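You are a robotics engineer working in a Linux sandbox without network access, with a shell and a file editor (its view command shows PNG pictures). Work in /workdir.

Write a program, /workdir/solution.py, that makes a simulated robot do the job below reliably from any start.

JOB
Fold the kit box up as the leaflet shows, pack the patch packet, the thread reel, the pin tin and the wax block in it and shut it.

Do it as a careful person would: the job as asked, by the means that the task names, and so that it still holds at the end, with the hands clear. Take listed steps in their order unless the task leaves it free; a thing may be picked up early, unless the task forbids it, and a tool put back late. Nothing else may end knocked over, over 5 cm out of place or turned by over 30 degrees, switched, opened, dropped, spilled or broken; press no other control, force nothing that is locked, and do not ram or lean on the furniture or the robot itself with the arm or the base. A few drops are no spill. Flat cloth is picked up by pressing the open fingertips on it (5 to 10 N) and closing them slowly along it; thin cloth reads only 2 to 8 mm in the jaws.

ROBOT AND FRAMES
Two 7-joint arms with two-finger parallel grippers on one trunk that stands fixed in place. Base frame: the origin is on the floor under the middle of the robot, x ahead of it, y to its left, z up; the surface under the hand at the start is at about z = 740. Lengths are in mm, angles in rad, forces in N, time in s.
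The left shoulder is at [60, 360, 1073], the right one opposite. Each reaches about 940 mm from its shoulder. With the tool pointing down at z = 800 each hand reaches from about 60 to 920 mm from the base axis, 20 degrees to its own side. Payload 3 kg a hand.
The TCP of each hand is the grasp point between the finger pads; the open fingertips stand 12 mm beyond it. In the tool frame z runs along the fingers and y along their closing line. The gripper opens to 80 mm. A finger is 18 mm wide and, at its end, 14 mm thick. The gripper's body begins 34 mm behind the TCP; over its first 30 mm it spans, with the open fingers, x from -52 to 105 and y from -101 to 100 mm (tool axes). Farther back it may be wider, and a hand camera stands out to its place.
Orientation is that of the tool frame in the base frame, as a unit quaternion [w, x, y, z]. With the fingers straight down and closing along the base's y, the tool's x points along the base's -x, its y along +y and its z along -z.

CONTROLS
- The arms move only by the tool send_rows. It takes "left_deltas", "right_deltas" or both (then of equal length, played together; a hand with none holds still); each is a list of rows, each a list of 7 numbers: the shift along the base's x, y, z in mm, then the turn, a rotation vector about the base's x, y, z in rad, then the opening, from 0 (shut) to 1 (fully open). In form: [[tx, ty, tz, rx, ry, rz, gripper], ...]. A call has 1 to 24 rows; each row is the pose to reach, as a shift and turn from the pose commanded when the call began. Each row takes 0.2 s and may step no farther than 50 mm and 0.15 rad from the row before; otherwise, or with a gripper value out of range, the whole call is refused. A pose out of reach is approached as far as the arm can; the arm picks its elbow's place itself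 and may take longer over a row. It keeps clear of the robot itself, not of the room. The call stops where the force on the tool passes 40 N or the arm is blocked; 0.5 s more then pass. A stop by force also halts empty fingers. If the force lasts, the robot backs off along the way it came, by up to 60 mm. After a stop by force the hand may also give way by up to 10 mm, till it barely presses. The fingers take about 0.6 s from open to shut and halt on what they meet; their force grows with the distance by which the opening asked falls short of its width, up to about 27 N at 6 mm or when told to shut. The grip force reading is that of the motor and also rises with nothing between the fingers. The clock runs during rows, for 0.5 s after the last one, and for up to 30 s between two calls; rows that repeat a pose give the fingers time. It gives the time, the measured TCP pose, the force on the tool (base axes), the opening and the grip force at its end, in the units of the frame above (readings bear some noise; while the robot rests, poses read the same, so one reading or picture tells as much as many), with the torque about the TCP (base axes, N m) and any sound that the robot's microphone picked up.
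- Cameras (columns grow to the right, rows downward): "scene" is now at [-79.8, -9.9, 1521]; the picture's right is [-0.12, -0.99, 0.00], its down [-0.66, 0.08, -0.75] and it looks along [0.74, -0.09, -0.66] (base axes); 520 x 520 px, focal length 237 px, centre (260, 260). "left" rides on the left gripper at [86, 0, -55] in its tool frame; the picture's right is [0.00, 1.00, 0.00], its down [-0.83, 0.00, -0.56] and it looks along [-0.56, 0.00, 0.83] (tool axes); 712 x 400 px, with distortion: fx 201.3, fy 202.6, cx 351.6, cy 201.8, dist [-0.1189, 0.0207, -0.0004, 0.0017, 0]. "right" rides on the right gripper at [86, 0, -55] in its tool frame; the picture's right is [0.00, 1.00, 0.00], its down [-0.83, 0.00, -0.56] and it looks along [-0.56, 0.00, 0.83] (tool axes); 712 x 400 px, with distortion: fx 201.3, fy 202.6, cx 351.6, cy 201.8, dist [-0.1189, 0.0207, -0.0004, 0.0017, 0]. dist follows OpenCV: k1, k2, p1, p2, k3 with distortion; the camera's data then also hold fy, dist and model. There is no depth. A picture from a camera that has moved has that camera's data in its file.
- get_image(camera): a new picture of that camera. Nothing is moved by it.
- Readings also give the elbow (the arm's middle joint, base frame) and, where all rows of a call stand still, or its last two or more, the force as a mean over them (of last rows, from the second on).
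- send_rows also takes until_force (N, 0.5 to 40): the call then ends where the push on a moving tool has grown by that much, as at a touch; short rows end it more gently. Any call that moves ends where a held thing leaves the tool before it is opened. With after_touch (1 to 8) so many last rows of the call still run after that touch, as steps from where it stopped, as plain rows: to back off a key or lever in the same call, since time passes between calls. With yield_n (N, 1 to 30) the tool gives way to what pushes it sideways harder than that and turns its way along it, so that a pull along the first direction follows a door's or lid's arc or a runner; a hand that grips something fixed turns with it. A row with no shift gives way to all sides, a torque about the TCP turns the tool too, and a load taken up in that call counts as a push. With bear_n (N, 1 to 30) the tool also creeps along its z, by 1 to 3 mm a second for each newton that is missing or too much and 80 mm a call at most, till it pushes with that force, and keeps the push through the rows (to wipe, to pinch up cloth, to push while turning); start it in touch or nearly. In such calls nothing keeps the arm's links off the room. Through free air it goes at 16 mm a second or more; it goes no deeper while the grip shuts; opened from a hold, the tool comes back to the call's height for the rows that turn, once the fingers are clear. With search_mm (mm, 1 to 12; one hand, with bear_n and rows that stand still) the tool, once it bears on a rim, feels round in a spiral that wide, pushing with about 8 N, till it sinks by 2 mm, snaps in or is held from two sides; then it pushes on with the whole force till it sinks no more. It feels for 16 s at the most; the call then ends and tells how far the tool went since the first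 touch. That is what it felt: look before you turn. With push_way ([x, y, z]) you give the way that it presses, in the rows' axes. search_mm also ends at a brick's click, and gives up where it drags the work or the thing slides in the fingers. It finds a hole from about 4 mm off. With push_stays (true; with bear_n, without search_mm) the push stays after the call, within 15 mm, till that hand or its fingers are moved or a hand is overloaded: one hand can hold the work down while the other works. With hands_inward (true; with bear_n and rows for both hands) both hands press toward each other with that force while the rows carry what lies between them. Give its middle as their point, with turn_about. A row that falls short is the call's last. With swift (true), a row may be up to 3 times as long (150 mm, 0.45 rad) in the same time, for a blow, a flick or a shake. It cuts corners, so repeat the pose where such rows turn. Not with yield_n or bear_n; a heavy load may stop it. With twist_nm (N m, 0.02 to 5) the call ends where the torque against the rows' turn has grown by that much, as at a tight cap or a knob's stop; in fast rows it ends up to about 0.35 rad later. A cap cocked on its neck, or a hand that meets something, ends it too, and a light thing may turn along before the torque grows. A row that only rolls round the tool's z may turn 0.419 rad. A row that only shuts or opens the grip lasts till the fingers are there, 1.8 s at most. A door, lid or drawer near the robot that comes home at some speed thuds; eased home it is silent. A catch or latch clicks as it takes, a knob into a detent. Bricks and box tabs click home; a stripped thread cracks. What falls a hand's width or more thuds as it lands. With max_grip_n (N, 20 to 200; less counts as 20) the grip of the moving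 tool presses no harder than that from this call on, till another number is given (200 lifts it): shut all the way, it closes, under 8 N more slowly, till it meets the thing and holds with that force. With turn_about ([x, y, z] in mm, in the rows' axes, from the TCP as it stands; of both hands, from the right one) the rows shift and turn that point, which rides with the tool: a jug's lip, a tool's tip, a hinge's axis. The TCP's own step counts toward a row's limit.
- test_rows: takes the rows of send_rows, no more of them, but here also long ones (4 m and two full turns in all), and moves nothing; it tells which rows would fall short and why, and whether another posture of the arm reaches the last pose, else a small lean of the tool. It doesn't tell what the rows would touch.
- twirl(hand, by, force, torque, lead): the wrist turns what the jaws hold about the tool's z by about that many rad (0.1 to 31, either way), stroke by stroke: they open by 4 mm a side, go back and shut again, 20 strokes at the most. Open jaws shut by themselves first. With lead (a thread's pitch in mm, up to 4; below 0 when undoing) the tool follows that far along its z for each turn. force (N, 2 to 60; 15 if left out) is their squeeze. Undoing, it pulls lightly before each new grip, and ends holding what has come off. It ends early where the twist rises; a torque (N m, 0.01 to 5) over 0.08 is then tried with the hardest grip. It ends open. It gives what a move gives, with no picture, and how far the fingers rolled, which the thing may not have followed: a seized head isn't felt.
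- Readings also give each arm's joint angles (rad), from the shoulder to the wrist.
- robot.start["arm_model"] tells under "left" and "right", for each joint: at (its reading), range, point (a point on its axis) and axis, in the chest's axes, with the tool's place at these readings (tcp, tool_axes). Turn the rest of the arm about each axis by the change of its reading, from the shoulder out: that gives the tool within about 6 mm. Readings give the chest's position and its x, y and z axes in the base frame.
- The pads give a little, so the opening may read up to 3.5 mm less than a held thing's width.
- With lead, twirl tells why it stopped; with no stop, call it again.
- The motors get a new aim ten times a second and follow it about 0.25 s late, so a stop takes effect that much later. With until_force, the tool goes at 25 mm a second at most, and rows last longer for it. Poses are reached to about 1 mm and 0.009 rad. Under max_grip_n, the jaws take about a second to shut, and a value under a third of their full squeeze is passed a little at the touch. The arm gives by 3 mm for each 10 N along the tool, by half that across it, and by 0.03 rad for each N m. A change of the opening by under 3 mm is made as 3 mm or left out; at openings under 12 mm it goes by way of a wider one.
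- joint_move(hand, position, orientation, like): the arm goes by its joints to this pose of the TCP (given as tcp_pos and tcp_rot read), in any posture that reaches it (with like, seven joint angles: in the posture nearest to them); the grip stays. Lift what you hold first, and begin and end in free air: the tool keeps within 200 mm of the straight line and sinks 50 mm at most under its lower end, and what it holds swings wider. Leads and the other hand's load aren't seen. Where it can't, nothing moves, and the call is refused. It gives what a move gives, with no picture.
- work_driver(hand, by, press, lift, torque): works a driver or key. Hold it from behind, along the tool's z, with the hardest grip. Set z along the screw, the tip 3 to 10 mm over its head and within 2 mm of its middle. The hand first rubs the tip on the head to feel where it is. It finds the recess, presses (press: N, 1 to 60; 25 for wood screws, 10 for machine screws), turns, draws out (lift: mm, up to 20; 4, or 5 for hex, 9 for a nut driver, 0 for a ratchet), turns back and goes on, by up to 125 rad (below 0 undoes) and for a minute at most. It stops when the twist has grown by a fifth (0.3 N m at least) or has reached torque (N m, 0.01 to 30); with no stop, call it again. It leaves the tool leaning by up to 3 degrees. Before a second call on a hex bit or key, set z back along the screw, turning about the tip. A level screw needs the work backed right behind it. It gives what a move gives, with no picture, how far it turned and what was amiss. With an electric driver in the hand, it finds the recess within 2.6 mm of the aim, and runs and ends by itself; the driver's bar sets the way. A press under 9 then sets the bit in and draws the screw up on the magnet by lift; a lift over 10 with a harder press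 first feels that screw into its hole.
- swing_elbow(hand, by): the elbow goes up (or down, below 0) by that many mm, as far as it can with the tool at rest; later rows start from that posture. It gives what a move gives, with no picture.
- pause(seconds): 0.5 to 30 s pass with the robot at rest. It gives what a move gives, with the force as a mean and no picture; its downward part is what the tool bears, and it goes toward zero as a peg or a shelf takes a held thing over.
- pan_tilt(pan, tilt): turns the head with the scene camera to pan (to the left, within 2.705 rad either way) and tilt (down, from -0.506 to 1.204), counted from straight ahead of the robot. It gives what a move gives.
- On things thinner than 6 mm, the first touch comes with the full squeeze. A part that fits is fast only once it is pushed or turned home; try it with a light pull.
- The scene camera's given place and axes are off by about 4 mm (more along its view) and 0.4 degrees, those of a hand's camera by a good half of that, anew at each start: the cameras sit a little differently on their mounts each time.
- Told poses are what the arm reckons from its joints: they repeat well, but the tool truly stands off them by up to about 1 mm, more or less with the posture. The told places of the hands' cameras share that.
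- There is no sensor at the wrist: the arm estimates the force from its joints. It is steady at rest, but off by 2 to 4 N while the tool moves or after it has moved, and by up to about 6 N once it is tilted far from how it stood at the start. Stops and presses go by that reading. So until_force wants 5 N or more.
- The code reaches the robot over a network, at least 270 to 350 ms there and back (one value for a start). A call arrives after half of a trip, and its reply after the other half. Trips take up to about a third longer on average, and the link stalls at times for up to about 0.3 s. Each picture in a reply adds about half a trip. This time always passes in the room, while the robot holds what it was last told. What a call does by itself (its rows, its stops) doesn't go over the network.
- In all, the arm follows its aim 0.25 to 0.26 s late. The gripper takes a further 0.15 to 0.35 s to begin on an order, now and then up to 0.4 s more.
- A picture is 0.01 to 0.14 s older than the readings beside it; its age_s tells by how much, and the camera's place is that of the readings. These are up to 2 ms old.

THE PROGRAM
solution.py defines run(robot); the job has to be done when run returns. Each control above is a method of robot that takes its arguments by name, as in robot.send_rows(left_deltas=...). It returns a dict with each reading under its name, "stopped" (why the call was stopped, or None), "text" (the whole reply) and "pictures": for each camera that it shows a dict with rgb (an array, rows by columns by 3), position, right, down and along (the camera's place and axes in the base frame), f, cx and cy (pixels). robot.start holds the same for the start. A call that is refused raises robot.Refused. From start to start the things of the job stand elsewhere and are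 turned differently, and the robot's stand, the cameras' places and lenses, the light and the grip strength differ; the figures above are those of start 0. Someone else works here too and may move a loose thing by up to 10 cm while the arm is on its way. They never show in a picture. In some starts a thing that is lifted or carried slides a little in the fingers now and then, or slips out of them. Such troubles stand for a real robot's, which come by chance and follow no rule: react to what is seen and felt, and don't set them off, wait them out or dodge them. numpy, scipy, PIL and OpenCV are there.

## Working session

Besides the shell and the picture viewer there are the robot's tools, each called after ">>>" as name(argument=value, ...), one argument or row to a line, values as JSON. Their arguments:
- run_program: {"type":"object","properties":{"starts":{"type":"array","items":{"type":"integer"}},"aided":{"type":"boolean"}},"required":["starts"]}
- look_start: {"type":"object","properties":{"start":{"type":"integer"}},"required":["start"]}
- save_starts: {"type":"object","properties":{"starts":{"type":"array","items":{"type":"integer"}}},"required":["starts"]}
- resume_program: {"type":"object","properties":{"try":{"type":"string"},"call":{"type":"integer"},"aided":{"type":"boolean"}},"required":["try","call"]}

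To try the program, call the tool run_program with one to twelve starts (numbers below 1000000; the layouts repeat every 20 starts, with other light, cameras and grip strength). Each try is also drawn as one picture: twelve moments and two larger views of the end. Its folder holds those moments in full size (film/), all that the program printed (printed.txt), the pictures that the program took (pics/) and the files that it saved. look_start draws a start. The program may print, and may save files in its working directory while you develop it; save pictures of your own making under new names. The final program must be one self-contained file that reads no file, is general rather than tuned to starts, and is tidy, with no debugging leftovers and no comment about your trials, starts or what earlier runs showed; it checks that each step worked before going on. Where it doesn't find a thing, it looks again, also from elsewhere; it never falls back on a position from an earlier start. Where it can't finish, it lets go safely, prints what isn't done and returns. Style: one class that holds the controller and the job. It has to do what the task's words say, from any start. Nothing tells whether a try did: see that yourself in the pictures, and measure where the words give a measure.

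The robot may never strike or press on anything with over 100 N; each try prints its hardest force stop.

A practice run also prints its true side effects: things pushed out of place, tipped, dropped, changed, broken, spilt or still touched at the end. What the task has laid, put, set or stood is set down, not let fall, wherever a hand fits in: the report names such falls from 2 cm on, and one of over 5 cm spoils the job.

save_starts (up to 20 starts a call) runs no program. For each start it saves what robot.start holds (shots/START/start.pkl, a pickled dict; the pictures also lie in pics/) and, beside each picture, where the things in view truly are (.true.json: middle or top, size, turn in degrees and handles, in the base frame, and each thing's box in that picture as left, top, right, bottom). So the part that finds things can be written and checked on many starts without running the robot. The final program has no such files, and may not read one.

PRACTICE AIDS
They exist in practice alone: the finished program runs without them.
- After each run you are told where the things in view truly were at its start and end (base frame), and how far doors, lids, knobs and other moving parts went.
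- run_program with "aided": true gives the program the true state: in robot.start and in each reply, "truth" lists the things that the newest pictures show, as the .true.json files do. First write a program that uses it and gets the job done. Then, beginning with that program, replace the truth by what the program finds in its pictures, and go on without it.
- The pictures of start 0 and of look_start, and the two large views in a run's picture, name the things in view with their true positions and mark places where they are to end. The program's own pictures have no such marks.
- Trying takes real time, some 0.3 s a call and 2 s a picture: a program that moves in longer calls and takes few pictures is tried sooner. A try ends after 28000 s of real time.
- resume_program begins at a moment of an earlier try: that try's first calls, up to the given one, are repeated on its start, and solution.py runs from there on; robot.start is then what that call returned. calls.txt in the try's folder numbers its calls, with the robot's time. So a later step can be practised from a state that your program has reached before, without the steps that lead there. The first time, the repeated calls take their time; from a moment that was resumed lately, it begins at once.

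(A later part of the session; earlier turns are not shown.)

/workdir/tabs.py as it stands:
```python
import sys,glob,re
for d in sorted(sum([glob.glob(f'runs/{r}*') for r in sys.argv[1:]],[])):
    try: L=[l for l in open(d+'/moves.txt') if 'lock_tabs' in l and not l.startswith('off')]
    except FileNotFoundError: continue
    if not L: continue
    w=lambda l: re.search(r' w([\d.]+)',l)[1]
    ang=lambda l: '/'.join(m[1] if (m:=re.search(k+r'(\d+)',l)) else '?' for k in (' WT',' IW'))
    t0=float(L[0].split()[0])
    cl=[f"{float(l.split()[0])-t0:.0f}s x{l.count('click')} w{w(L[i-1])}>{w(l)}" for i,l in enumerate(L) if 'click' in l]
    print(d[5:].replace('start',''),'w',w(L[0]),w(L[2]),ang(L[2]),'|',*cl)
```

>>> run_program(
  starts=[50,51,52,53,54,55,56,57,58,59],
  aided=true,
)

```text
start 50: the program ran to its end; ended at 1343 s after 651 calls; force stops 0; side effects: none; picture: runs/074_start50/film.png
truly, at the start (base frame, mm): kit box middle [600.0, -53.0, 741.0], turned 161.0 degrees; patch packet middle [672.0, 293.0, 750.0], turned 21.0 degrees; kit box inside top [599.0, -55.0, 743.0], turned 161.0 degrees; thread reel middle [442.0, 164.0, 754.0], turned -60.0 degrees; pin tin middle [540.0, 354.0, 749.0], turned -16.0 degrees; wax block middle [595.0, 202.0, 749.0], turned -26.0 degrees; kit box back wall middle [565.0, -154.0, 741.0], turned to -0.0 degrees (shut 90.0, open 0.0); kit box right back ear middle [459.0, -117.0, 741.0], turned to 0.0 degrees (shut 90.0, open 0.0); kit box lid middle [532.0, -251.0, 741.0], turned to 0.0 degrees (shut 90.0, open 0.0); folded teal t-shirt middle [444.0, 586.0, 791.0], turned -90.0 degrees; kit box left back ear middle [671.0, -190.0, 741.0], turned to 0.0 degrees (shut 90.0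, open 0.0); kit box right side middle [494.0, -16.0, 741.0], turned to 0.0 degrees (shut 90.0, open 0.0); kit box right lid wing middle [435.0, -221.0, 741.0], turned to 0.0 degrees (shut 90.0, open 0.0); kit box left side middle [706.0, -90.0, 741.0], turned to 0.0 degrees (shut 90.0, open 0.0); folded teal t-shirt middle [446.0, 592.0, 771.0], turned -89.0 degrees; kit box left lid wing middle [627.0, -287.0, 741.0], turned to 0.0 degrees (shut 90.0, open 0.0)
truly, at the end (base frame, mm): folded teal t-shirt middle [444.0, 586.0, 791.0], turned -90.0 degrees; folded teal t-shirt middle [446.0, 592.0, 771.0], turned -89.0 degrees; folded teal t-shirt middle [434.0, 586.0, 750.0], turned -91.0 degrees; cone dish middle [528.0, -558.0, 745.0], turned -90.0 degrees; felt pad middle [618.0, -558.0, 746.0], turned -90.0 degrees; cone dish middle [508.0, -643.0, 745.0], turned -90.0 degrees; mast middle [718.0, -568.0, 851.0], turned -90.0 degrees; felt pad middle [603.0, -638.0, 746.0], turned -90.0 degrees; mast middle [718.0, -618.0, 851.0], turned -90.0 degrees; kit box wall top middle [477.0, 127.0, 793.0], turned to 89.1 degrees (shut 90.0, open 0.0); kit box front wall middle [477.0, 131.0, 767.0], turned to 89.4 degrees (shut 90.0, open 0.0); kit box inner wall middle [477.0, 124.0, 767.0], turned to 90.1 degrees (shut 90.0, open 0.0); kit box lid flap middle [477.0, 119.0, 770.0], turned to 86.7 degrees (shut 90.0, open 0.0); cone dish middle [508.0, -728.0, 745.0], turned -90.0 degrees; felt pad middle [608.0, -718.0, 746.0], turned -90.0 degrees; rod block middle [718.0, -668.0, 758.0], turned -90.0 degrees
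truly, parts that move: kit box back wall turns from 90 (shut) to 0 (open) degrees: -0 at the start, -2 to 90.5 on the way, 87.6 at the end; kit box right back ear turns from 90 (shut) to 0 (open) degrees: 0 at the start, -68.9 to 172 on the way, 89.4 at the end; kit box lid turns from 90 (shut) to 0 (open) degrees: 0 at the start, -4.1 to 93 on the way, 93 at the end; kit box left back ear turns from 90 (shut) to 0 (open) degrees: 0 at the start, -68 to 172 on the way, 89.5 at the end; kit box right side turns from 90 (shut) to 0 (open) degrees: 0 at the start, 0 to 157.9 on the way, 89.5 at the end; kit box right lid wing turns from 90 (shut) to 0 (open) degrees: 0 at the start, 0 to 169.4 on the way, 92.9 at the end; kit box left side turns from 90 (shut) to 0 (open) degrees: 0 at the start, 0 to 157.5 on the way, 89.6 at the end; kit box left lid wing turns from 90 (shut) to 0 (open) degrees: 0 at the start, 0 to 169.7 on the way, 90 at the end

start 51: the program ran to its end; ended at 1308 s after 611 calls; force stops 0; side effects: none; picture: runs/074_start51/film.png
truly, at the start (base frame, mm): kit box middle [587.0, -146.0, 741.0], turned -156.0 degrees; patch packet middle [818.0, 262.0, 750.0], turned -39.0 degrees; kit box inside top [588.0, -147.0, 743.0], turned -156.0 degrees; thread reel middle [658.0, 316.0, 754.0], turned -10.0 degrees; pin tin middle [732.0, 123.0, 749.0], turned 31.0 degrees; wax block middle [702.0, 197.0, 749.0], turned -52.0 degrees; kit box left side middle [690.0, -101.0, 741.0], turned to 0.0 degrees (shut 90.0, open 0.0); kit box left back ear middle [732.0, -199.0, 741.0], turned to 0.0 degrees (shut 90.0, open 0.0); kit box back wall middle [630.0, -244.0, 741.0], turned to -0.0 degrees (shut 90.0, open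 0.0); kit box front wall middle [544.0, -48.0, 741.0], turned to -0.0 degrees (shut 90.0, open 0.0); kit box left front ear middle [647.0, -3.0, 741.0], turned to -0.0 degrees (shut 90.0, open 0.0); kit box right side middle [484.0, -191.0, 741.0], turned to 0.0 degrees (shut 90.0, open 0.0); kit box wall top middle [533.0, -21.0, 741.0], turned to -0.0 degrees (shut 90.0, open 0.0); kit box lid middle [670.0, -338.0, 741.0], turned to 0.0 degrees (shut 90.0, open 0.0); kit box left lid wing middle [765.0, -300.0, 741.0], turned to 0.0 degrees (shut 90.0, open 0.0); kit box right back ear middle [527.0, -288.0, 741.0], turned to 0.0 degrees (shut 90.0, open 0.0)
truly, at the end (base frame, mm): folded teal t-shirt middle [494.0, 586.0, 791.0], turned -90.0 degrees; folded teal t-shirt middle [496.0, 592.0, 771.0], turned -89.0 degrees; folded teal t-shirt middle [484.0, 586.0, 750.0], turned -91.0 degrees; cone dish middle [578.0, -558.0, 745.0], turned -90.0 degrees; cone dish middle [558.0, -643.0, 745.0], turned -90.0 degrees; felt pad middle [668.0, -558.0, 746.0], turned -90.0 degrees; kit box wall top middle [477.0, 128.0, 793.0], turned to 88.7 degrees (shut 90.0, open 0.0); kit box front wall middle [476.0, 131.0, 767.0], turned to 89.4 degrees (shut 90.0, open 0.0); mast middle [768.0, -568.0, 851.0], turned -90.0 degrees; felt pad middle [653.0, -638.0, 746.0], turned -90.0 degrees; kit box inner wall middle [477.0, 124.0, 768.0], turned to 90.5 degrees (shut 90.0, open 0.0); mast middle [768.0, -618.0, 851.0], turned -90.0 degrees; cone dish middle [558.0, -728.0, 745.0], turned -90.0 degrees; felt pad middle [658.0, -718.0, 746.0], turned -90.0 degrees; kit box lid middle [478.0, 43.0, 791.0], turned to 93.6 degrees (shut 90.0, open 0.0); kit box right side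 middle [391.0, 49.0, 767.0], turned to 89.7 degrees (shut 90.0, open 0.0)
truly, parts that move: kit box left side turns from 90 (shut) to 0 (open) degrees: 0 at the start, 0 to 157.7 on the way, 89.7 at the end; kit box left back ear turns from 90 (shut) to 0 (open) degrees: 0 at the start, -68.5 to 172 on the way, 90.2 at the end; kit box back wall turns from 90 (shut) to 0 (open) degrees: -0 at the start, -1.9 to 90.5 on the way, 87.7 at the end; kit box front wall turns from 90 (shut) to 0 (open) degrees: -0 at the start, -0.4 to 90.5 on the way, 89.4 at the end; kit box left front ear turns from 90 (shut) to 0 (open) degrees: -0 at the start, -68.5 to 161.1 on the way, 89.6 at the end; kit box right side turns from 90 (shut) to 0 (open) degrees: 0 at the start, 0 to 157.6 on the way, 89.7 at the end; kit box wall top turns from 90 (shut) to 0 (open) degrees: -0 at the start, -0.1 to 98.2 on the way, 88.7 at the end; kit box lid turns from 90 (shut) to 0 (open) degrees: 0 at the start, -4 to 93.6 on the way, 93.6 at the end

start 52: the program ran to its end; ended at 1377 s after 647 calls; force stops 0; side effects: none; picture: runs/074_start52/film.png
truly, at the start (base frame, mm): kit box middle [591.0, -235.0, 741.0], turned 127.0 degrees; patch packet middle [759.0, 102.0, 750.0], turned -50.0 degrees; kit box inside top [590.0, -236.0, 743.0], turned 127.0 degrees; thread reel middle [444.0, -36.0, 754.0], turned -137.0 degrees; pin tin middle [644.0, 123.0, 749.0], turned -84.0 degrees; wax block middle [505.0, 79.0, 749.0], turned 90.0 degrees; kit box left side middle [658.0, -325.0, 741.0], turned to 0.0 degrees (shut 90.0, open 0.0); kit box left back ear middle [572.0, -389.0, 741.0], turned to 0.0 degrees (shut 90.0, open 0.0); kit box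 back wall middle [505.0, -300.0, 741.0], turned to -0.0 degrees (shut 90.0, open 0.0); kit box left front ear middle [744.0, -261.0, 741.0], turned to -0.0 degrees (shut 90.0, open 0.0); kit box front wall middle [677.0, -171.0, 741.0], turned to -0.0 degrees (shut 90.0, open 0.0); kit box wall top middle [700.0, -154.0, 741.0], turned to -0.0 degrees (shut 90.0, open 0.0); kit box right side middle [524.0, -145.0, 741.0], turned to 0.0 degrees (shut 90.0, open 0.0); kit box right back ear middle [438.0, -209.0, 741.0], turned to 0.0 degrees (shut 90.0, open 0.0); kit box left lid wing middle [482.0, -444.0, 741.0], turned to 0.0 degrees (shut 90.0, open 0.0); kit box lid middle [423.0, -361.0, 741.0], turned to 0.0 degrees (shut 90.0, open 0.0)
truly, at the end (base frame, mm): folded teal t-shirt middle [494.0, 436.0, 791.0], turned -90.0 degrees; folded teal t-shirt middle [496.0, 442.0, 771.0], turned -89.0 degrees; folded teal t-shirt middle [484.0, 436.0, 750.0], turned -91.0 degrees; kit box wall top middle [473.0, 126.0, 793.0], turned to 89.0 degrees (shut 90.0, open 0.0); kit box front wall middle [473.0, 130.0, 767.0], turned to 89.4 degrees (shut 90.0, open 0.0); kit box inner wall middle [474.0, 122.0, 767.0], turned to 90.2 degrees (shut 90.0, open 0.0); cone dish middle [578.0, -708.0, 745.0], turned -90.0 degrees; felt pad middle [668.0, -708.0, 746.0], turned -90.0 degrees; kit box lid middle [476.0, 43.0, 789.0], turned to 92.7 degrees (shut 90.0, open 0.0)
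truly, parts that move: kit box left side turns from 90 (shut) to 0 (open) degrees: 0 at the start, 0 to 156.1 on the way, 89.6 at the end; kit box left back ear turns from 90 (shut) to 0 (open) degrees: 0 at the start, -63.2 to 172 on the way, 90.9 at the end; kit box back wall turns from 90 (shut) to 0 (open) degrees: -0 at the start, -2 to 90.5 on the way, 89.7 at the end; kit box left front ear turns from 90 (shut) to 0 (open) degrees: -0 at the start, -63.2 to 161 on the way, 89.6 at the end; kit box front wall turns from 90 (shut) to 0 (open) degrees: -0 at the start, -0 to 90.5 on the way, 89.4 at the end; kit box wall top turns from 90 (shut) to 0 (open) degrees: -0 at the start, -0 to 97 on the way, 89 at the end; kit box right side turns from 90 (shut) to 0 (open) degrees: 0 at the start, 0 to 158.2 on the way, 89.5 at the end; kit box right back ear turns from 90 (shut) to 0 (open) degrees: 0 at the start, -70.1 to 172 on the way, 89.6 at the end

start 53: the program ran to its end; ended at 1339 s after 640 calls; force stops 0; side effects: none; picture: runs/074_start53/film.png
truly, at the start (base frame, mm): kit box middle [569.0, -270.0, 741.0], turned 146.0 degrees; patch packet middle [766.0, 135.0, 750.0], turned 143.0 degrees; kit box inside top [568.0, -271.0, 743.0], turned 146.0 degrees; thread reel middle [684.0, 18.0, 754.0], turned -34.0 degrees; pin tin middle [578.0, 71.0, 749.0], turned -53.0 degrees; wax block middle [604.0, -14.0, 749.0], turned 155.0 degrees; kit box back wall middle [509.0, -359.0, 741.0], turned to -0.0 degrees (shut 90.0, open 0.0); kit box left back ear middle [602.0, -421.0, 741.0], turned to 0.0 degrees (shut 90.0, open 0.0); kit box right back ear middle [416.0, -296.0, 741.0], turned to 0.0 degrees (shut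 90.0, open 0.0); kit box lid middle [451.0, -443.0, 741.0], turned to 0.0 degrees (shut 90.0, open 0.0); kit box left side middle [662.0, -333.0, 741.0], turned to 0.0 degrees (shut 90.0, open 0.0); kit box right side middle [476.0, -207.0, 741.0], turned to 0.0 degrees (shut 90.0, open 0.0); kit box left lid wing middle [534.0, -503.0, 741.0], turned to 0.0 degrees (shut 90.0, open 0.0); kit box right lid wing middle [365.0, -389.0, 741.0], turned to 0.0 degrees (shut 90.0, open 0.0); kit box front wall middle [629.0, -181.0, 741.0], turned to -0.0 degrees (shut 90.0, open 0.0); kit box wall top middle [645.0, -157.0, 741.0], turned to -0.0 degrees (shut 90.0, open 0.0)
truly, at the end (base frame, mm): folded teal t-shirt middle [444.0, 436.0, 791.0], turned -90.0 degrees; folded teal t-shirt middle [446.0, 442.0, 771.0], turned -89.0 degrees; folded teal t-shirt middle [434.0, 436.0, 750.0], turned -91.0 degrees; kit box wall top middle [475.0, 127.0, 793.0], turned to 89.1 degrees (shut 90.0, open 0.0); kit box front wall middle [475.0, 131.0, 767.0], turned to 89.4 degrees (shut 90.0, open 0.0); kit box inner wall middle [475.0, 124.0, 767.0], turned to 90.1 degrees (shut 90.0, open 0.0); cone dish middle [528.0, -708.0, 745.0], turned -90.0 degrees; felt pad middle [618.0, -708.0, 746.0], turned -90.0 degrees; mast middle [718.0, -718.0, 851.0], turned -90.0 degrees; kit box lid middle [477.0, 42.0, 791.0], turned to 93.5 degrees (shut 90.0, open 0.0); cone dish middle [508.0, -793.0, 745.0], turned -90.0 degrees; kit box right side middle [390.0, 47.0, 767.0], turned to 89.6 degrees (shut 90.0, open 0.0); kit box right lid wing middle [396.0, 43.0, 771.0], turned to 92.8 degrees (shut 90.0, open 0.0)
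truly, parts that move: kit box back wall turns from 90 (shut) to 0 (open) degrees: -0 at the start, -2 to 90.5 on the way, 87.6 at the end; kit box left back ear turns from 90 (shut) to 0 (open) degrees: 0 at the start, -64.5 to 172 on the way, 89.4 at the end; kit box right back ear turns from 90 (shut) to 0 (open) degrees: 0 at the start, -69.3 to 172 on the way, 89.4 at the end; kit box lid turns from 90 (shut) to 0 (open) degrees: 0 at the start, -4.1 to 93.5 on the way, 93.5 at the end; kit box left side turns from 90 (shut) to 0 (open) degrees: 0 at the start, 0 to 156.5 on the way, 89.6 at the end; kit box right side turns from 90 (shut) to 0 (open) degrees: 0 at the start, 0 to 158 on the way, 89.6 at the end; kit box left lid wing turns from 90 (shut) to 0 (open) degrees: 0 at the start, 0 to 168.1 on the way, 90 at the end; kit box right lid wing turns from 90 (shut) to 0 (open) degrees: 0 at the start, 0 to 169.6 on the way, 92.8 at the end

start 54: the program ran to its end; ended at 1413 s after 675 calls; force stops 0; side effects: none; picture: runs/074_start54/film.png
truly, at the start (base frame, mm): kit box middle [567.0, -225.0, 741.0], turned 155.0 degrees; patch packet middle [696.0, 59.0, 750.0], turned 134.0 degrees; kit box inside top [566.0, -227.0, 743.0], turned 155.0 degrees; thread reel middle [755.0, 202.0, 754.0], turned -113.0 degrees; pin tin middle [515.0, 112.0, 749.0], turned 87.0 degrees; wax block middle [763.0, -80.0, 749.0], turned 91.0 degrees; kit box left back ear middle [623.0, -370.0, 741.0], turned to 0.0 degrees (shut 90.0, open 0.0); kit box left side middle [669.0, -273.0, 741.0], turned to 0.0 degrees (shut 90.0, open 0.0); kit box back wall middle [521.0, -323.0, 741.0], turned to -0.0 degrees (shut 90.0, open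 0.0); kit box left lid wing middle [569.0, -461.0, 741.0], turned to 0.0 degrees (shut 90.0, open 0.0); kit box left front ear middle [714.0, -176.0, 741.0], turned to -0.0 degrees (shut 90.0, open 0.0); kit box lid middle [478.0, -415.0, 741.0], turned to 0.0 degrees (shut 90.0, open 0.0); kit box front wall middle [613.0, -128.0, 741.0], turned to -0.0 degrees (shut 90.0, open 0.0); kit box right back ear middle [420.0, -274.0, 741.0], turned to 0.0 degrees (shut 90.0, open 0.0); kit box right side middle [466.0, -178.0, 741.0], turned to 0.0 degrees (shut 90.0, open 0.0); kit box wall top middle [625.0, -102.0, 741.0], turned to -0.0 degrees (shut 90.0, open 0.0)
truly, at the end (base frame, mm): folded teal t-shirt middle [494.0, 486.0, 791.0], turned -90.0 degrees; folded teal t-shirt middle [496.0, 492.0, 771.0], turned -89.0 degrees; folded teal t-shirt middle [484.0, 486.0, 750.0], turned -91.0 degrees; cone dish middle [578.0, -658.0, 745.0], turned -90.0 degrees; kit box wall top middle [473.0, 127.0, 793.0], turned to 88.3 degrees (shut 90.0, open 0.0); kit box front wall middle [473.0, 130.0, 767.0], turned to 89.4 degrees (shut 90.0, open 0.0); kit box inner wall middle [473.0, 123.0, 768.0], turned to 90.8 degrees (shut 90.0, open 0.0); kit box lid flap middle [473.0, 118.0, 770.0], turned to 86.9 degrees (shut 90.0, open 0.0); felt pad middle [668.0, -658.0, 746.0], turned -90.0 degrees; cone dish middle [558.0, -743.0, 745.0], turned -90.0 degrees; kit box lid middle [475.0, 41.0, 792.0], turned to 92.8 degrees (shut 90.0, open 0.0); felt pad middle [653.0, -738.0, 746.0], turned -90.0 degrees; kit box right lid wing middle [394.0, 42.0, 772.0], turned to 93.4 degrees (shut 90.0, open 0.0)
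truly, parts that move: kit box left back ear turns from 90 (shut) to 0 (open) degrees: 0 at the start, -63.8 to 172 on the way, 90 at the end; kit box left side turns from 90 (shut) to 0 (open) degrees: 0 at the start, 0 to 156.3 on the way, 89.6 at the end; kit box back wall turns from 90 (shut) to 0 (open) degrees: -0 at the start, -2 to 90.5 on the way, 87.6 at the end; kit box left lid wing turns from 90 (shut) to 0 (open) degrees: 0 at the start, 0 to 170.6 on the way, 90.4 at the end; kit box left front ear turns from 90 (shut) to 0 (open) degrees: -0 at the start, -63.8 to 160.6 on the way, 89.6 at the end; kit box lid turns from 90 (shut) to 0 (open) degrees: 0 at the start, -4.1 to 92.8 on the way, 92.8 at the end; kit box front wall turns from 90 (shut) to 0 (open) degrees: -0 at the start, -0 to 90.5 on the way, 89.4 at the end; kit box right back ear turns from 90 (shut) to 0 (open) degrees: 0 at the start, -70.4 to 172 on the way, 89.8 at the end

start 55: the program ran to its end; ended at 1233 s after 583 calls; force stops 0; side effects: none; picture: runs/074_start55/film.png
truly, at the start (base frame, mm): kit box middle [553.0, -28.0, 741.0], turned -156.0 degrees; patch packet middle [810.0, 256.0, 750.0], turned 88.0 degrees; kit box inside top [554.0, -30.0, 743.0], turned -156.0 degrees; thread reel middle [479.0, 226.0, 754.0], turned 116.0 degrees; pin tin middle [660.0, 358.0, 749.0], turned 83.0 degrees; wax block middle [676.0, 179.0, 749.0], turned 19.0 degrees; kit box right back ear middle [495.0, -172.0, 741.0], turned to 0.0 degrees (shut 90.0, open 0.0); kit box right side middle [451.0, -74.0, 741.0], turned to 0.0 degrees (shut 90.0, open 0.0); kit box back wall middle [597.0, -126.0, 741.0], turned to -0.0 degrees (shut 90.0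, open 0.0); kit box right lid wing middle [547.0, -264.0, 741.0], turned to 0.0 degrees (shut 90.0, open 0.0); folded teal t-shirt middle [444.0, 586.0, 791.0], turned -90.0 degrees; kit box lid middle [639.0, -219.0, 741.0], turned to 0.0 degrees (shut 90.0, open 0.0); folded teal t-shirt middle [446.0, 592.0, 771.0], turned -89.0 degrees; kit box right front ear middle [407.0, 24.0, 741.0], turned to -0.0 degrees (shut 90.0, open 0.0); folded teal t-shirt middle [434.0, 586.0, 750.0], turned -91.0 degrees; kit box left back ear middle [699.0, -80.0, 741.0], turned to 0.0 degrees (shut 90.0, open 0.0)
truly, at the end (base frame, mm): folded teal t-shirt middle [444.0, 586.0, 791.0], turned -90.0 degrees; folded teal t-shirt middle [446.0, 592.0, 771.0], turned -89.0 degrees; folded teal t-shirt middle [434.0, 586.0, 750.0], turned -91.0 degrees; cone dish middle [528.0, -558.0, 745.0], turned -90.0 degrees; felt pad middle [618.0, -558.0, 746.0], turned -90.0 degrees; cone dish middle [508.0, -643.0, 745.0], turned -90.0 degrees; mast middle [718.0, -568.0, 851.0], turned -90.0 degrees; felt pad middle [603.0, -638.0, 746.0], turned -90.0 degrees; mast middle [718.0, -618.0, 851.0], turned -90.0 degrees; kit box wall top middle [469.0, 129.0, 793.0], turned to 89.2 degrees (shut 90.0, open 0.0); kit box front wall middle [468.0, 132.0, 767.0], turned to 89.4 degrees (shut 90.0, open 0.0); kit box inner wall middle [469.0, 125.0, 767.0], turned to 90.0 degrees (shut 90.0, open 0.0); kit box lid flap middle [469.0, 121.0, 770.0], turned to 86.7 degrees (shut 90.0, open 0.0); cone dish middle [508.0, -728.0, 745.0], turned -90.0 degrees; felt pad middle [608.0, -718.0, 746.0], turned -90.0 degrees; rod block middle [718.0, -668.0, 758.0], turned -90.0 degrees
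truly, parts that move: kit box right back ear turns from 90 (shut) to 0 (open) degrees: 0 at the start, -68.3 to 172 on the way, 89.5 at the end; kit box right side turns from 90 (shut) to 0 (open) degrees: 0 at the start, 0 to 157.6 on the way, 89.6 at the end; kit box back wall turns from 90 (shut) to 0 (open) degrees: -0 at the start, -2 to 90.6 on the way, 87.6 at the end; kit box right lid wing turns from 90 (shut) to 0 (open) degrees: 0 at the start, 0 to 169.5 on the way, 92.8 at the end; kit box lid turns from 90 (shut) to 0 (open) degrees: 0 at the start, -4.1 to 93.1 on the way, 93.1 at the end; kit box right front ear turns from 90 (shut) to 0 (open) degrees: -0 at the start, -68.3 to 163.1 on the way, 89.6 at the end; kit box left back ear turns from 90 (shut) to 0 (open) degrees: 0 at the start, -65.3 to 172 on the way, 89.7 at the end; kit box front wall turns from 90 (shut) to 0 (open) degrees: -0 at the start, -0.3 to 90.5 on the way, 89.4 at the end

start 56: the program ran to its end; ended at 1432 s after 680 calls; force stops 0; side effects: none; picture: runs/074_start56/film.png
truly, at the start (base frame, mm): kit box middle [520.0, -172.0, 741.0], turned -146.0 degrees; patch packet middle [400.0, 95.0, 750.0], turned 79.0 degrees; kit box inside top [521.0, -174.0, 743.0], turned -146.0 degrees; thread reel middle [778.0, 104.0, 754.0], turned 102.0 degrees; pin tin middle [535.0, 119.0, 749.0], turned -164.0 degrees; wax block middle [520.0, 212.0, 749.0], turned -26.0 degrees; kit box back wall middle [581.0, -261.0, 741.0], turned to -0.0 degrees (shut 90.0, open 0.0); kit box left back ear middle [673.0, -197.0, 741.0], turned to 0.0 degrees (shut 90.0, open 0.0); kit box left side middle [612.0, -109.0, 741.0], turned to 0.0 degrees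 (shut 90.0, open 0.0); kit box lid middle [638.0, -345.0, 741.0], turned to 0.0 degrees (shut 90.0, open 0.0); kit box left lid wing middle [724.0, -290.0, 741.0], turned to 0.0 degrees (shut 90.0, open 0.0); kit box right back ear middle [488.0, -324.0, 741.0], turned to 0.0 degrees (shut 90.0, open 0.0); folded teal t-shirt middle [444.0, 436.0, 791.0], turned -90.0 degrees; kit box right side middle [427.0, -236.0, 741.0], turned to 0.0 degrees (shut 90.0, open 0.0); box leaflet middle [874.0, -184.0, 873.0], turned -87.0 degrees; kit box right lid wing middle [556.0, -405.0, 741.0], turned to 0.0 degrees (shut 90.0, open 0.0)
truly, at the end (base frame, mm): folded teal t-shirt middle [444.0, 436.0, 791.0], turned -90.0 degrees; folded teal t-shirt middle [446.0, 442.0, 771.0], turned -89.0 degrees; folded teal t-shirt middle [434.0, 436.0, 750.0], turned -91.0 degrees; cone dish middle [528.0, -708.0, 745.0], turned -90.0 degrees; kit box wall top middle [472.0, 102.0, 793.0], turned to 89.0 degrees (shut 90.0, open 0.0); kit box front wall middle [472.0, 105.0, 767.0], turned to 89.4 degrees (shut 90.0, open 0.0); kit box inner wall middle [473.0, 98.0, 767.0], turned to 90.2 degrees (shut 90.0, open 0.0); kit box lid flap middle [473.0, 94.0, 770.0], turned to 86.7 degrees (shut 90.0, open 0.0); felt pad middle [618.0, -708.0, 746.0], turned -90.0 degrees; mast middle [718.0, -718.0, 851.0], turned -90.0 degrees; kit box back wall middle [486.0, -59.0, 767.0], turned to 87.6 degrees (shut 90.0, open 0.0); cone dish middle [508.0, -793.0, 745.0], turned -90.0 degrees
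truly, parts that move: kit box back wall turns from 90 (shut) to 0 (open) degrees: -0 at the start, -1.9 to 90.5 on the way, 87.6 at the end; kit box left back ear turns from 90 (shut) to 0 (open) degrees: 0 at the start, -68 to 172 on the way, 90 at the end; kit box left side turns from 90 (shut) to 0 (open) degrees: 0 at the start, 0 to 157.6 on the way, 89.6 at the end; kit box lid turns from 90 (shut) to 0 (open) degrees: 0 at the start, -4 to 93 on the way, 93 at the end; kit box left lid wing turns from 90 (shut) to 0 (open) degrees: 0 at the start, 0 to 170 on the way, 90.4 at the end; kit box right back ear turns from 90 (shut) to 0 (open) degrees: 0 at the start, -69.6 to 172 on the way, 89.9 at the end; kit box right side turns from 90 (shut) to 0 (open) degrees: 0 at the start, 0 to 158.1 on the way, 89.6 at the end; kit box right lid wing turns from 90 (shut) to 0 (open) degrees: 0 at the start, 0 to 170.4 on the way, 93.4 at the end

start 57: the program ran to its end; ended at 1357 s after 642 calls; force stops 0; side effects: none; picture: runs/074_start57/film.png
truly, at the start (base frame, mm): kit box middle [606.0, -115.0, 741.0], turned 161.0 degrees; patch packet middle [770.0, 181.0, 750.0], turned -88.0 degrees; kit box inside top [605.0, -117.0, 743.0], turned 161.0 degrees; thread reel middle [635.0, 187.0, 754.0], turned -86.0 degrees; pin tin middle [842.0, -86.0, 749.0], turned 161.0 degrees; wax block middle [687.0, 106.0, 749.0], turned 50.0 degrees; kit box back wall middle [570.0, -216.0, 741.0], turned to -0.0 degrees (shut 90.0, open 0.0); kit box right back ear middle [465.0, -178.0, 741.0], turned to 0.0 degrees (shut 90.0, open 0.0); kit box lid middle [536.0, -312.0, 741.0], turned to 0.0 degrees (shut 90.0, open 0.0); kit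 box right lid wing middle [439.0, -282.0, 741.0], turned to 0.0 degrees (shut 90.0, open 0.0); kit box right side middle [500.0, -78.0, 741.0], turned to 0.0 degrees (shut 90.0, open 0.0); kit box left back ear middle [676.0, -253.0, 741.0], turned to 0.0 degrees (shut 90.0, open 0.0); kit box left lid wing middle [631.0, -349.0, 741.0], turned to 0.0 degrees (shut 90.0, open 0.0); kit box lid flap middle [504.0, -404.0, 741.0], turned to 0.0 degrees (shut 90.0, open 0.0); kit box left side middle [712.0, -152.0, 741.0], turned to 0.0 degrees (shut 90.0, open 0.0); folded teal t-shirt middle [544.0, 436.0, 791.0], turned -90.0 degrees
truly, at the end (base frame, mm): folded teal t-shirt middle [544.0, 436.0, 791.0], turned -90.0 degrees; folded teal t-shirt middle [546.0, 442.0, 771.0], turned -89.0 degrees; folded teal t-shirt middle [534.0, 436.0, 750.0], turned -91.0 degrees; kit box wall top middle [472.0, 129.0, 793.0], turned to 88.6 degrees (shut 90.0, open 0.0); kit box front wall middle [472.0, 132.0, 767.0], turned to 89.4 degrees (shut 90.0, open 0.0); kit box inner wall middle [472.0, 125.0, 768.0], turned to 90.5 degrees (shut 90.0, open 0.0); cone dish middle [628.0, -708.0, 745.0], turned -90.0 degrees; kit box lid middle [474.0, 44.0, 789.0], turned to 93.4 degrees (shut 90.0, open 0.0); kit box right side middle [388.0, 48.0, 767.0], turned to 89.6 degrees (shut 90.0, open 0.0); kit box right lid wing middle [393.0, 45.0, 769.0], turned to 93.1 degrees (shut 90.0, open 0.0)
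truly, parts that move: kit box back wall turns from 90 (shut) to 0 (open) degrees: -0 at the start, -1.9 to 90.5 on the way, 89 at the end; kit box right back ear turns from 90 (shut) to 0 (open) degrees: 0 at the start, -70.6 to 172 on the way, 89.5 at the end; kit box lid turns from 90 (shut) to 0 (open) degrees: 0 at the start, -3.9 to 93.4 on the way, 93.4 at the end; kit box right lid wing turns from 90 (shut) to 0 (open) degrees: 0 at the start, 0 to 169.8 on the way, 93.1 at the end; kit box right side turns from 90 (shut) to 0 (open) degrees: 0 at the start, 0 to 158.4 on the way, 89.6 at the end; kit box left back ear turns from 90 (shut) to 0 (open) degrees: 0 at the start, -65 to 172 on the way, 90.3 at the end; kit box left lid wing turns from 90 (shut) to 0 (open) degrees: 0 at the start, 0 to 168.7 on the way, 90 at the end; kit box lid flap turns from 90 (shut) to 0 (open) degrees: 0 at the start, 0 to 139.3 on the way, 86.6 at the end

start 58: the program ran to its end; ended at 1262 s after 600 calls; force stops 0; side effects: none; picture: runs/074_start58/film.png
truly, at the start (base frame, mm): kit box middle [564.0, -88.0, 741.0], turned 155.0 degrees; patch packet middle [692.0, 237.0, 750.0], turned -77.0 degrees; kit box inside top [563.0, -89.0, 743.0], turned 155.0 degrees; thread reel middle [412.0, 159.0, 754.0], turned -73.0 degrees; pin tin middle [814.0, 211.0, 749.0], turned -23.0 degrees; wax block middle [604.0, 294.0, 749.0], turned 95.0 degrees; folded teal t-shirt middle [444.0, 586.0, 791.0], turned -90.0 degrees; kit box right side middle [462.0, -41.0, 741.0], turned to 0.0 degrees (shut 90.0, open 0.0); folded teal t-shirt middle [446.0, 592.0, 771.0], turned -89.0 degrees; kit box right back ear middle [418.0, -138.0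, 741.0], turned to 0.0 degrees (shut 90.0, open 0.0); kit box back wall middle [519.0, -185.0, 741.0], turned to -0.0 degrees (shut 90.0, open 0.0); folded teal t-shirt middle [434.0, 586.0, 750.0], turned -91.0 degrees; kit box right front ear middle [508.0, 57.0, 741.0], turned to -0.0 degrees (shut 90.0, open 0.0); kit box front wall middle [609.0, 10.0, 741.0], turned to -0.0 degrees (shut 90.0, open 0.0); kit box wall top middle [621.0, 36.0, 741.0], turned to -0.0 degrees (shut 90.0, open 0.0); kit box right lid wing middle [382.0, -238.0, 741.0], turned to 0.0 degrees (shut 90.0, open 0.0)
truly, at the end (base frame, mm): folded teal t-shirt middle [444.0, 586.0, 791.0], turned -90.0 degrees; folded teal t-shirt middle [446.0, 592.0, 771.0], turned -89.0 degrees; folded teal t-shirt middle [434.0, 586.0, 750.0], turned -91.0 degrees; cone dish middle [528.0, -558.0, 745.0], turned -90.0 degrees; felt pad middle [618.0, -558.0, 746.0], turned -90.0 degrees; cone dish middle [508.0, -643.0, 745.0], turned -90.0 degrees; mast middle [718.0, -568.0, 851.0], turned -90.0 degrees; felt pad middle [603.0, -638.0, 746.0], turned -90.0 degrees; mast middle [718.0, -618.0, 851.0], turned -90.0 degrees; kit box wall top middle [474.0, 127.0, 793.0], turned to 89.2 degrees (shut 90.0, open 0.0); kit box front wall middle [474.0, 131.0, 767.0], turned to 89.4 degrees (shut 90.0, open 0.0); kit box inner wall middle [474.0, 124.0, 767.0], turned to 90.0 degrees (shut 90.0, open 0.0); kit box lid flap middle [474.0, 119.0, 771.0], turned to 87.0 degrees (shut 90.0, open 0.0); cone dish middle [508.0, -728.0, 745.0], turned -90.0 degrees; felt pad middle [608.0, -718.0, 746.0], turned -90.0 degrees; rod block middle [718.0, -668.0, 758.0], turned -90.0 degrees
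truly, parts that move: kit box right side turns from 90 (shut) to 0 (open) degrees: 0 at the start, 0 to 157.8 on the way, 89.6 at the end; kit box right back ear turns from 90 (shut) to 0 (open) degrees: 0 at the start, -68.9 to 172 on the way, 89.6 at the end; kit box back wall turns from 90 (shut) to 0 (open) degrees: -0 at the start, -2 to 90.5 on the way, 87.6 at the end; kit box right front ear turns from 90 (shut) to 0 (open) degrees: -0 at the start, -68.9 to 163.6 on the way, 89.6 at the end; kit box front wall turns from 90 (shut) to 0 (open) degrees: -0 at the start, -0.4 to 90.5 on the way, 89.4 at the end; kit box wall top turns from 90 (shut) to 0 (open) degrees: -0 at the start, -0 to 97.9 on the way, 89.2 at the end; kit box right lid wing turns from 90 (shut) to 0 (open) degrees: 0 at the start, 0 to 168 on the way, 92.3 at the end; kit box lid flap turns from 90 (shut) to 0 (open) degrees: 0 at the start, -0.1 to 139.5 on the way, 87 at the end

start 59: the program ran to its end; ended at 1340 s after 628 calls; force stops 0; side effects: none; picture: runs/074_start59/film.png
truly, at the start (base frame, mm): kit box middle [547.0, -131.0, 741.0], turned 154.0 degrees; patch packet middle [705.0, 174.0, 750.0], turned 154.0 degrees; kit box inside top [546.0, -133.0, 743.0], turned 154.0 degrees; thread reel middle [688.0, 60.0, 754.0], turned -122.0 degrees; pin tin middle [580.0, 129.0, 749.0], turned 110.0 degrees; wax block middle [430.0, 77.0, 749.0], turned 99.0 degrees; kit box back wall middle [500.0, -228.0, 741.0], turned to -0.0 degrees (shut 90.0, open 0.0); kit box right back ear middle [400.0, -178.0, 741.0], turned to 0.0 degrees (shut 90.0, open 0.0); kit box lid middle [455.0, -319.0, 741.0], turned to 0.0 degrees (shut 90.0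, open 0.0); kit box right side middle [446.0, -82.0, 741.0], turned to 0.0 degrees (shut 90.0, open 0.0); kit box right lid wing middle [362.0, -277.0, 741.0], turned to 0.0 degrees (shut 90.0, open 0.0); kit box left back ear middle [601.0, -277.0, 741.0], turned to 0.0 degrees (shut 90.0, open 0.0); folded teal t-shirt middle [444.0, 436.0, 791.0], turned -90.0 degrees; kit box left side middle [648.0, -181.0, 741.0], turned to 0.0 degrees (shut 90.0, open 0.0); kit box left lid wing middle [545.0, -367.0, 741.0], turned to 0.0 degrees (shut 90.0, open 0.0); folded teal t-shirt middle [446.0, 442.0, 771.0], turned -89.0 degrees
truly, at the end (base frame, mm): folded teal t-shirt middle [444.0, 436.0, 791.0], turned -90.0 degrees; folded teal t-shirt middle [446.0, 442.0, 771.0], turned -89.0 degrees; folded teal t-shirt middle [434.0, 436.0, 750.0], turned -91.0 degrees; kit box wall top middle [474.0, 127.0, 793.0], turned to 89.1 degrees (shut 90.0, open 0.0); kit box front wall middle [474.0, 130.0, 767.0], turned to 89.4 degrees (shut 90.0, open 0.0); kit box inner wall middle [474.0, 123.0, 767.0], turned to 90.1 degrees (shut 90.0, open 0.0); cone dish middle [528.0, -708.0, 745.0], turned -90.0 degrees; felt pad middle [618.0, -708.0, 746.0], turned -90.0 degrees; mast middle [718.0, -718.0, 851.0], turned -90.0 degrees; kit box lid middle [476.0, 41.0, 792.0], turned to 92.6 degrees (shut 90.0, open 0.0); cone dish middle [508.0, -793.0, 745.0], turned -90.0 degrees; kit box right lid wing middle [394.0, 43.0, 773.0], turned to 92.0 degrees (shut 90.0, open 0.0); kit box right side middle [389.0, 46.0, 767.0], turned to 89.5 degrees (shut 90.0, open 0.0)
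truly, parts that move: kit box back wall turns from 90 (shut) to 0 (open) degrees: -0 at the start, -1.9 to 90.5 on the way, 87.6 at the end; kit box right back ear turns from 90 (shut) to 0 (open) degrees: 0 at the start, -68.1 to 172 on the way, 89.6 at the end; kit box lid turns from 90 (shut) to 0 (open) degrees: 0 at the start, -4 to 92.6 on the way, 92.6 at the end; kit box right side turns from 90 (shut) to 0 (open) degrees: 0 at the start, 0 to 157.6 on the way, 89.5 at the end; kit box right lid wing turns from 90 (shut) to 0 (open) degrees: 0 at the start, 0 to 168.3 on the way, 92 at the end; kit box left back ear turns from 90 (shut) to 0 (open) degrees: 0 at the start, -65 to 172 on the way, 89.7 at the end; kit box left side turns from 90 (shut) to 0 (open) degrees: 0 at the start, 0 to 156.6 on the way, 89.6 at the end; kit box left lid wing turns from 90 (shut) to 0 (open) degrees: 0 at the start, 0 to 167.4 on the way, 90.2 at the end
```

```bash
cd /workdir && python3 tabs.py 074; ./S 074
```

```text
074_50 w 22.8 9.2 71/109 | 7s x2 w9.5>9.5
074_51 w 20.8 20.1 85/79 | 50s x2 w9.3>9.6
074_52 w 22.5 9.2 71/109 | 6s x2 w9.5>9.5
074_53 w 23.2 19.2 81/84 | 35s x2 w9.2>9.6
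074_54 w 22.9 21.6 89/73 | 48s x2 w9.4>9.6
074_55 w 21.8 20.7 87/76 | 18s x2 w14.5>14.5
074_56 w 23.2 9.1 71/109 | 7s x2 w9.5>9.5
074_57 w 22.8 22.6 94/66 | 50s x2 w9.3>9.5
074_58 w 23.0 9.2 72/108 | 8s x2 w9.6>9.6
074_59 w 22.4 9.2 71/109 | 8s x2 w9.5>9.5
074_start50: #0 p0 box [8.7 2.6 -0 ] 1.00 ; #14 p56 LLW 31/24.5 ; #14 p56 LLW 30/24.5 ; #21 !! pack wax block: stopped in row 1 (left hand): the held thing left the tool; the commanded pose is now the m ; #24 !! The box is packed and shut.
074_start51: #0 p0 box [4.8 2.3 -0.3] 0.98 ; #4 p11 RS 32/25.3 ; #4 p14 RS 52/45.4 ; #4 p14 RS 51/45.4 ; #6 p24 box [-2.7 -3.8 -0.2] 0.90 ; #9 p33 box [-3.2 0.1 -0.2] 0.81 ; #16 p62 box [3.1 0.1 -0.2] 0.86 ; #18 p65 box [-3.2 -0.4 -0.3] 0.96 ; #20 p83 box [-3.3 -0.3 -0.3] 0.95 ; #21 p92 box [-3.2 -0.7 -0.3] 0.93 ; #24 !! The box is packed and shut.
074_start52: #3 !! clear_table : stopped in row 16 (left hand): the held thing left the tool; the commanded pose is now the me ; #4 p23 box [0.1 3.2 -0.5] 0.90 ; #5 p32 box [3.1 1.5 0.1] 0.96 ; #14 p59 LLW 30/23.8 ; #14 p59 LLW 30/23.8 ; #24 !! The box is packed and shut.
074_start53: #0 p0 box [4.1 -2.1 -0.3] 1.00 ; #14 p55 LLW 30/24.2 ; #14 p55 LLW 30/24.2 ; #24 !! The box is packed and shut.
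074_start54: #0 p0 box [-3.7 9.2 -0.6] 1.00 ; #11 p46 box [-0.1 3.4 -0.4] 0.90 ; #14 p55 LLW 30/23.5 ; #14 p55 LLW 30/23.5 ; #16 p67 LF 20/28.5 ; #20 p91 box [-1.2 3 0.5] 0.92 ; #24 !! The box is packed and shut.
074_start55: #14 p47 LLW 31/21.7 ; #14 p47 LLW 30/21.7 ; #24 !! The box is packed and shut.
074_start56: #0 p0 box [5.5 -5.6 0.1] 1.00 ; #6 p33 box [-1 -3.6 -0.5] 0.87 ; #14 p56 LLW 30/24.2 ; #20 !! pack pin tin: stopped in row 4 (left hand): the held thing left the tool; the commanded pose is now the mea ; #21 p119 box [-5.1 25.1 -2.5] 0.27 NOFIT ; #24 !! The box is packed and shut.
074_start57: #0 p0 box [-7.8 10.2 -0.1] 1.00 ; #16 p61 box [-3.1 -0.1 0.4] 1.00 ; #16 p62 box [-3.1 -0.1 0.4] 1.00 ; #16 p63 LF 20/27.5 ; #16 p63 LF 20/27.5 ; #22 p109 L 78/93.4 ; #24 !! The box is packed and shut.
074_start58: #0 p0 box [7.3 -5.6 -0 ] 1.00 ; #14 p51 LLW 30/24.5 ; #14 p51 LLW 30/24.5 ; #16 p63 LF 20/27.7 ; #24 !! The box is packed and shut.
074_start59: #0 p0 box [10.8 -10.6 -0.9] 0.99 ; #7 p35 LFE 78/83.8 ; #14 p55 LLW 30/24.4 ; #14 p55 LLW 30/24.4 ; #16 p67 LF 24/29.0 ; #24 !! The box is packed and shut.
```

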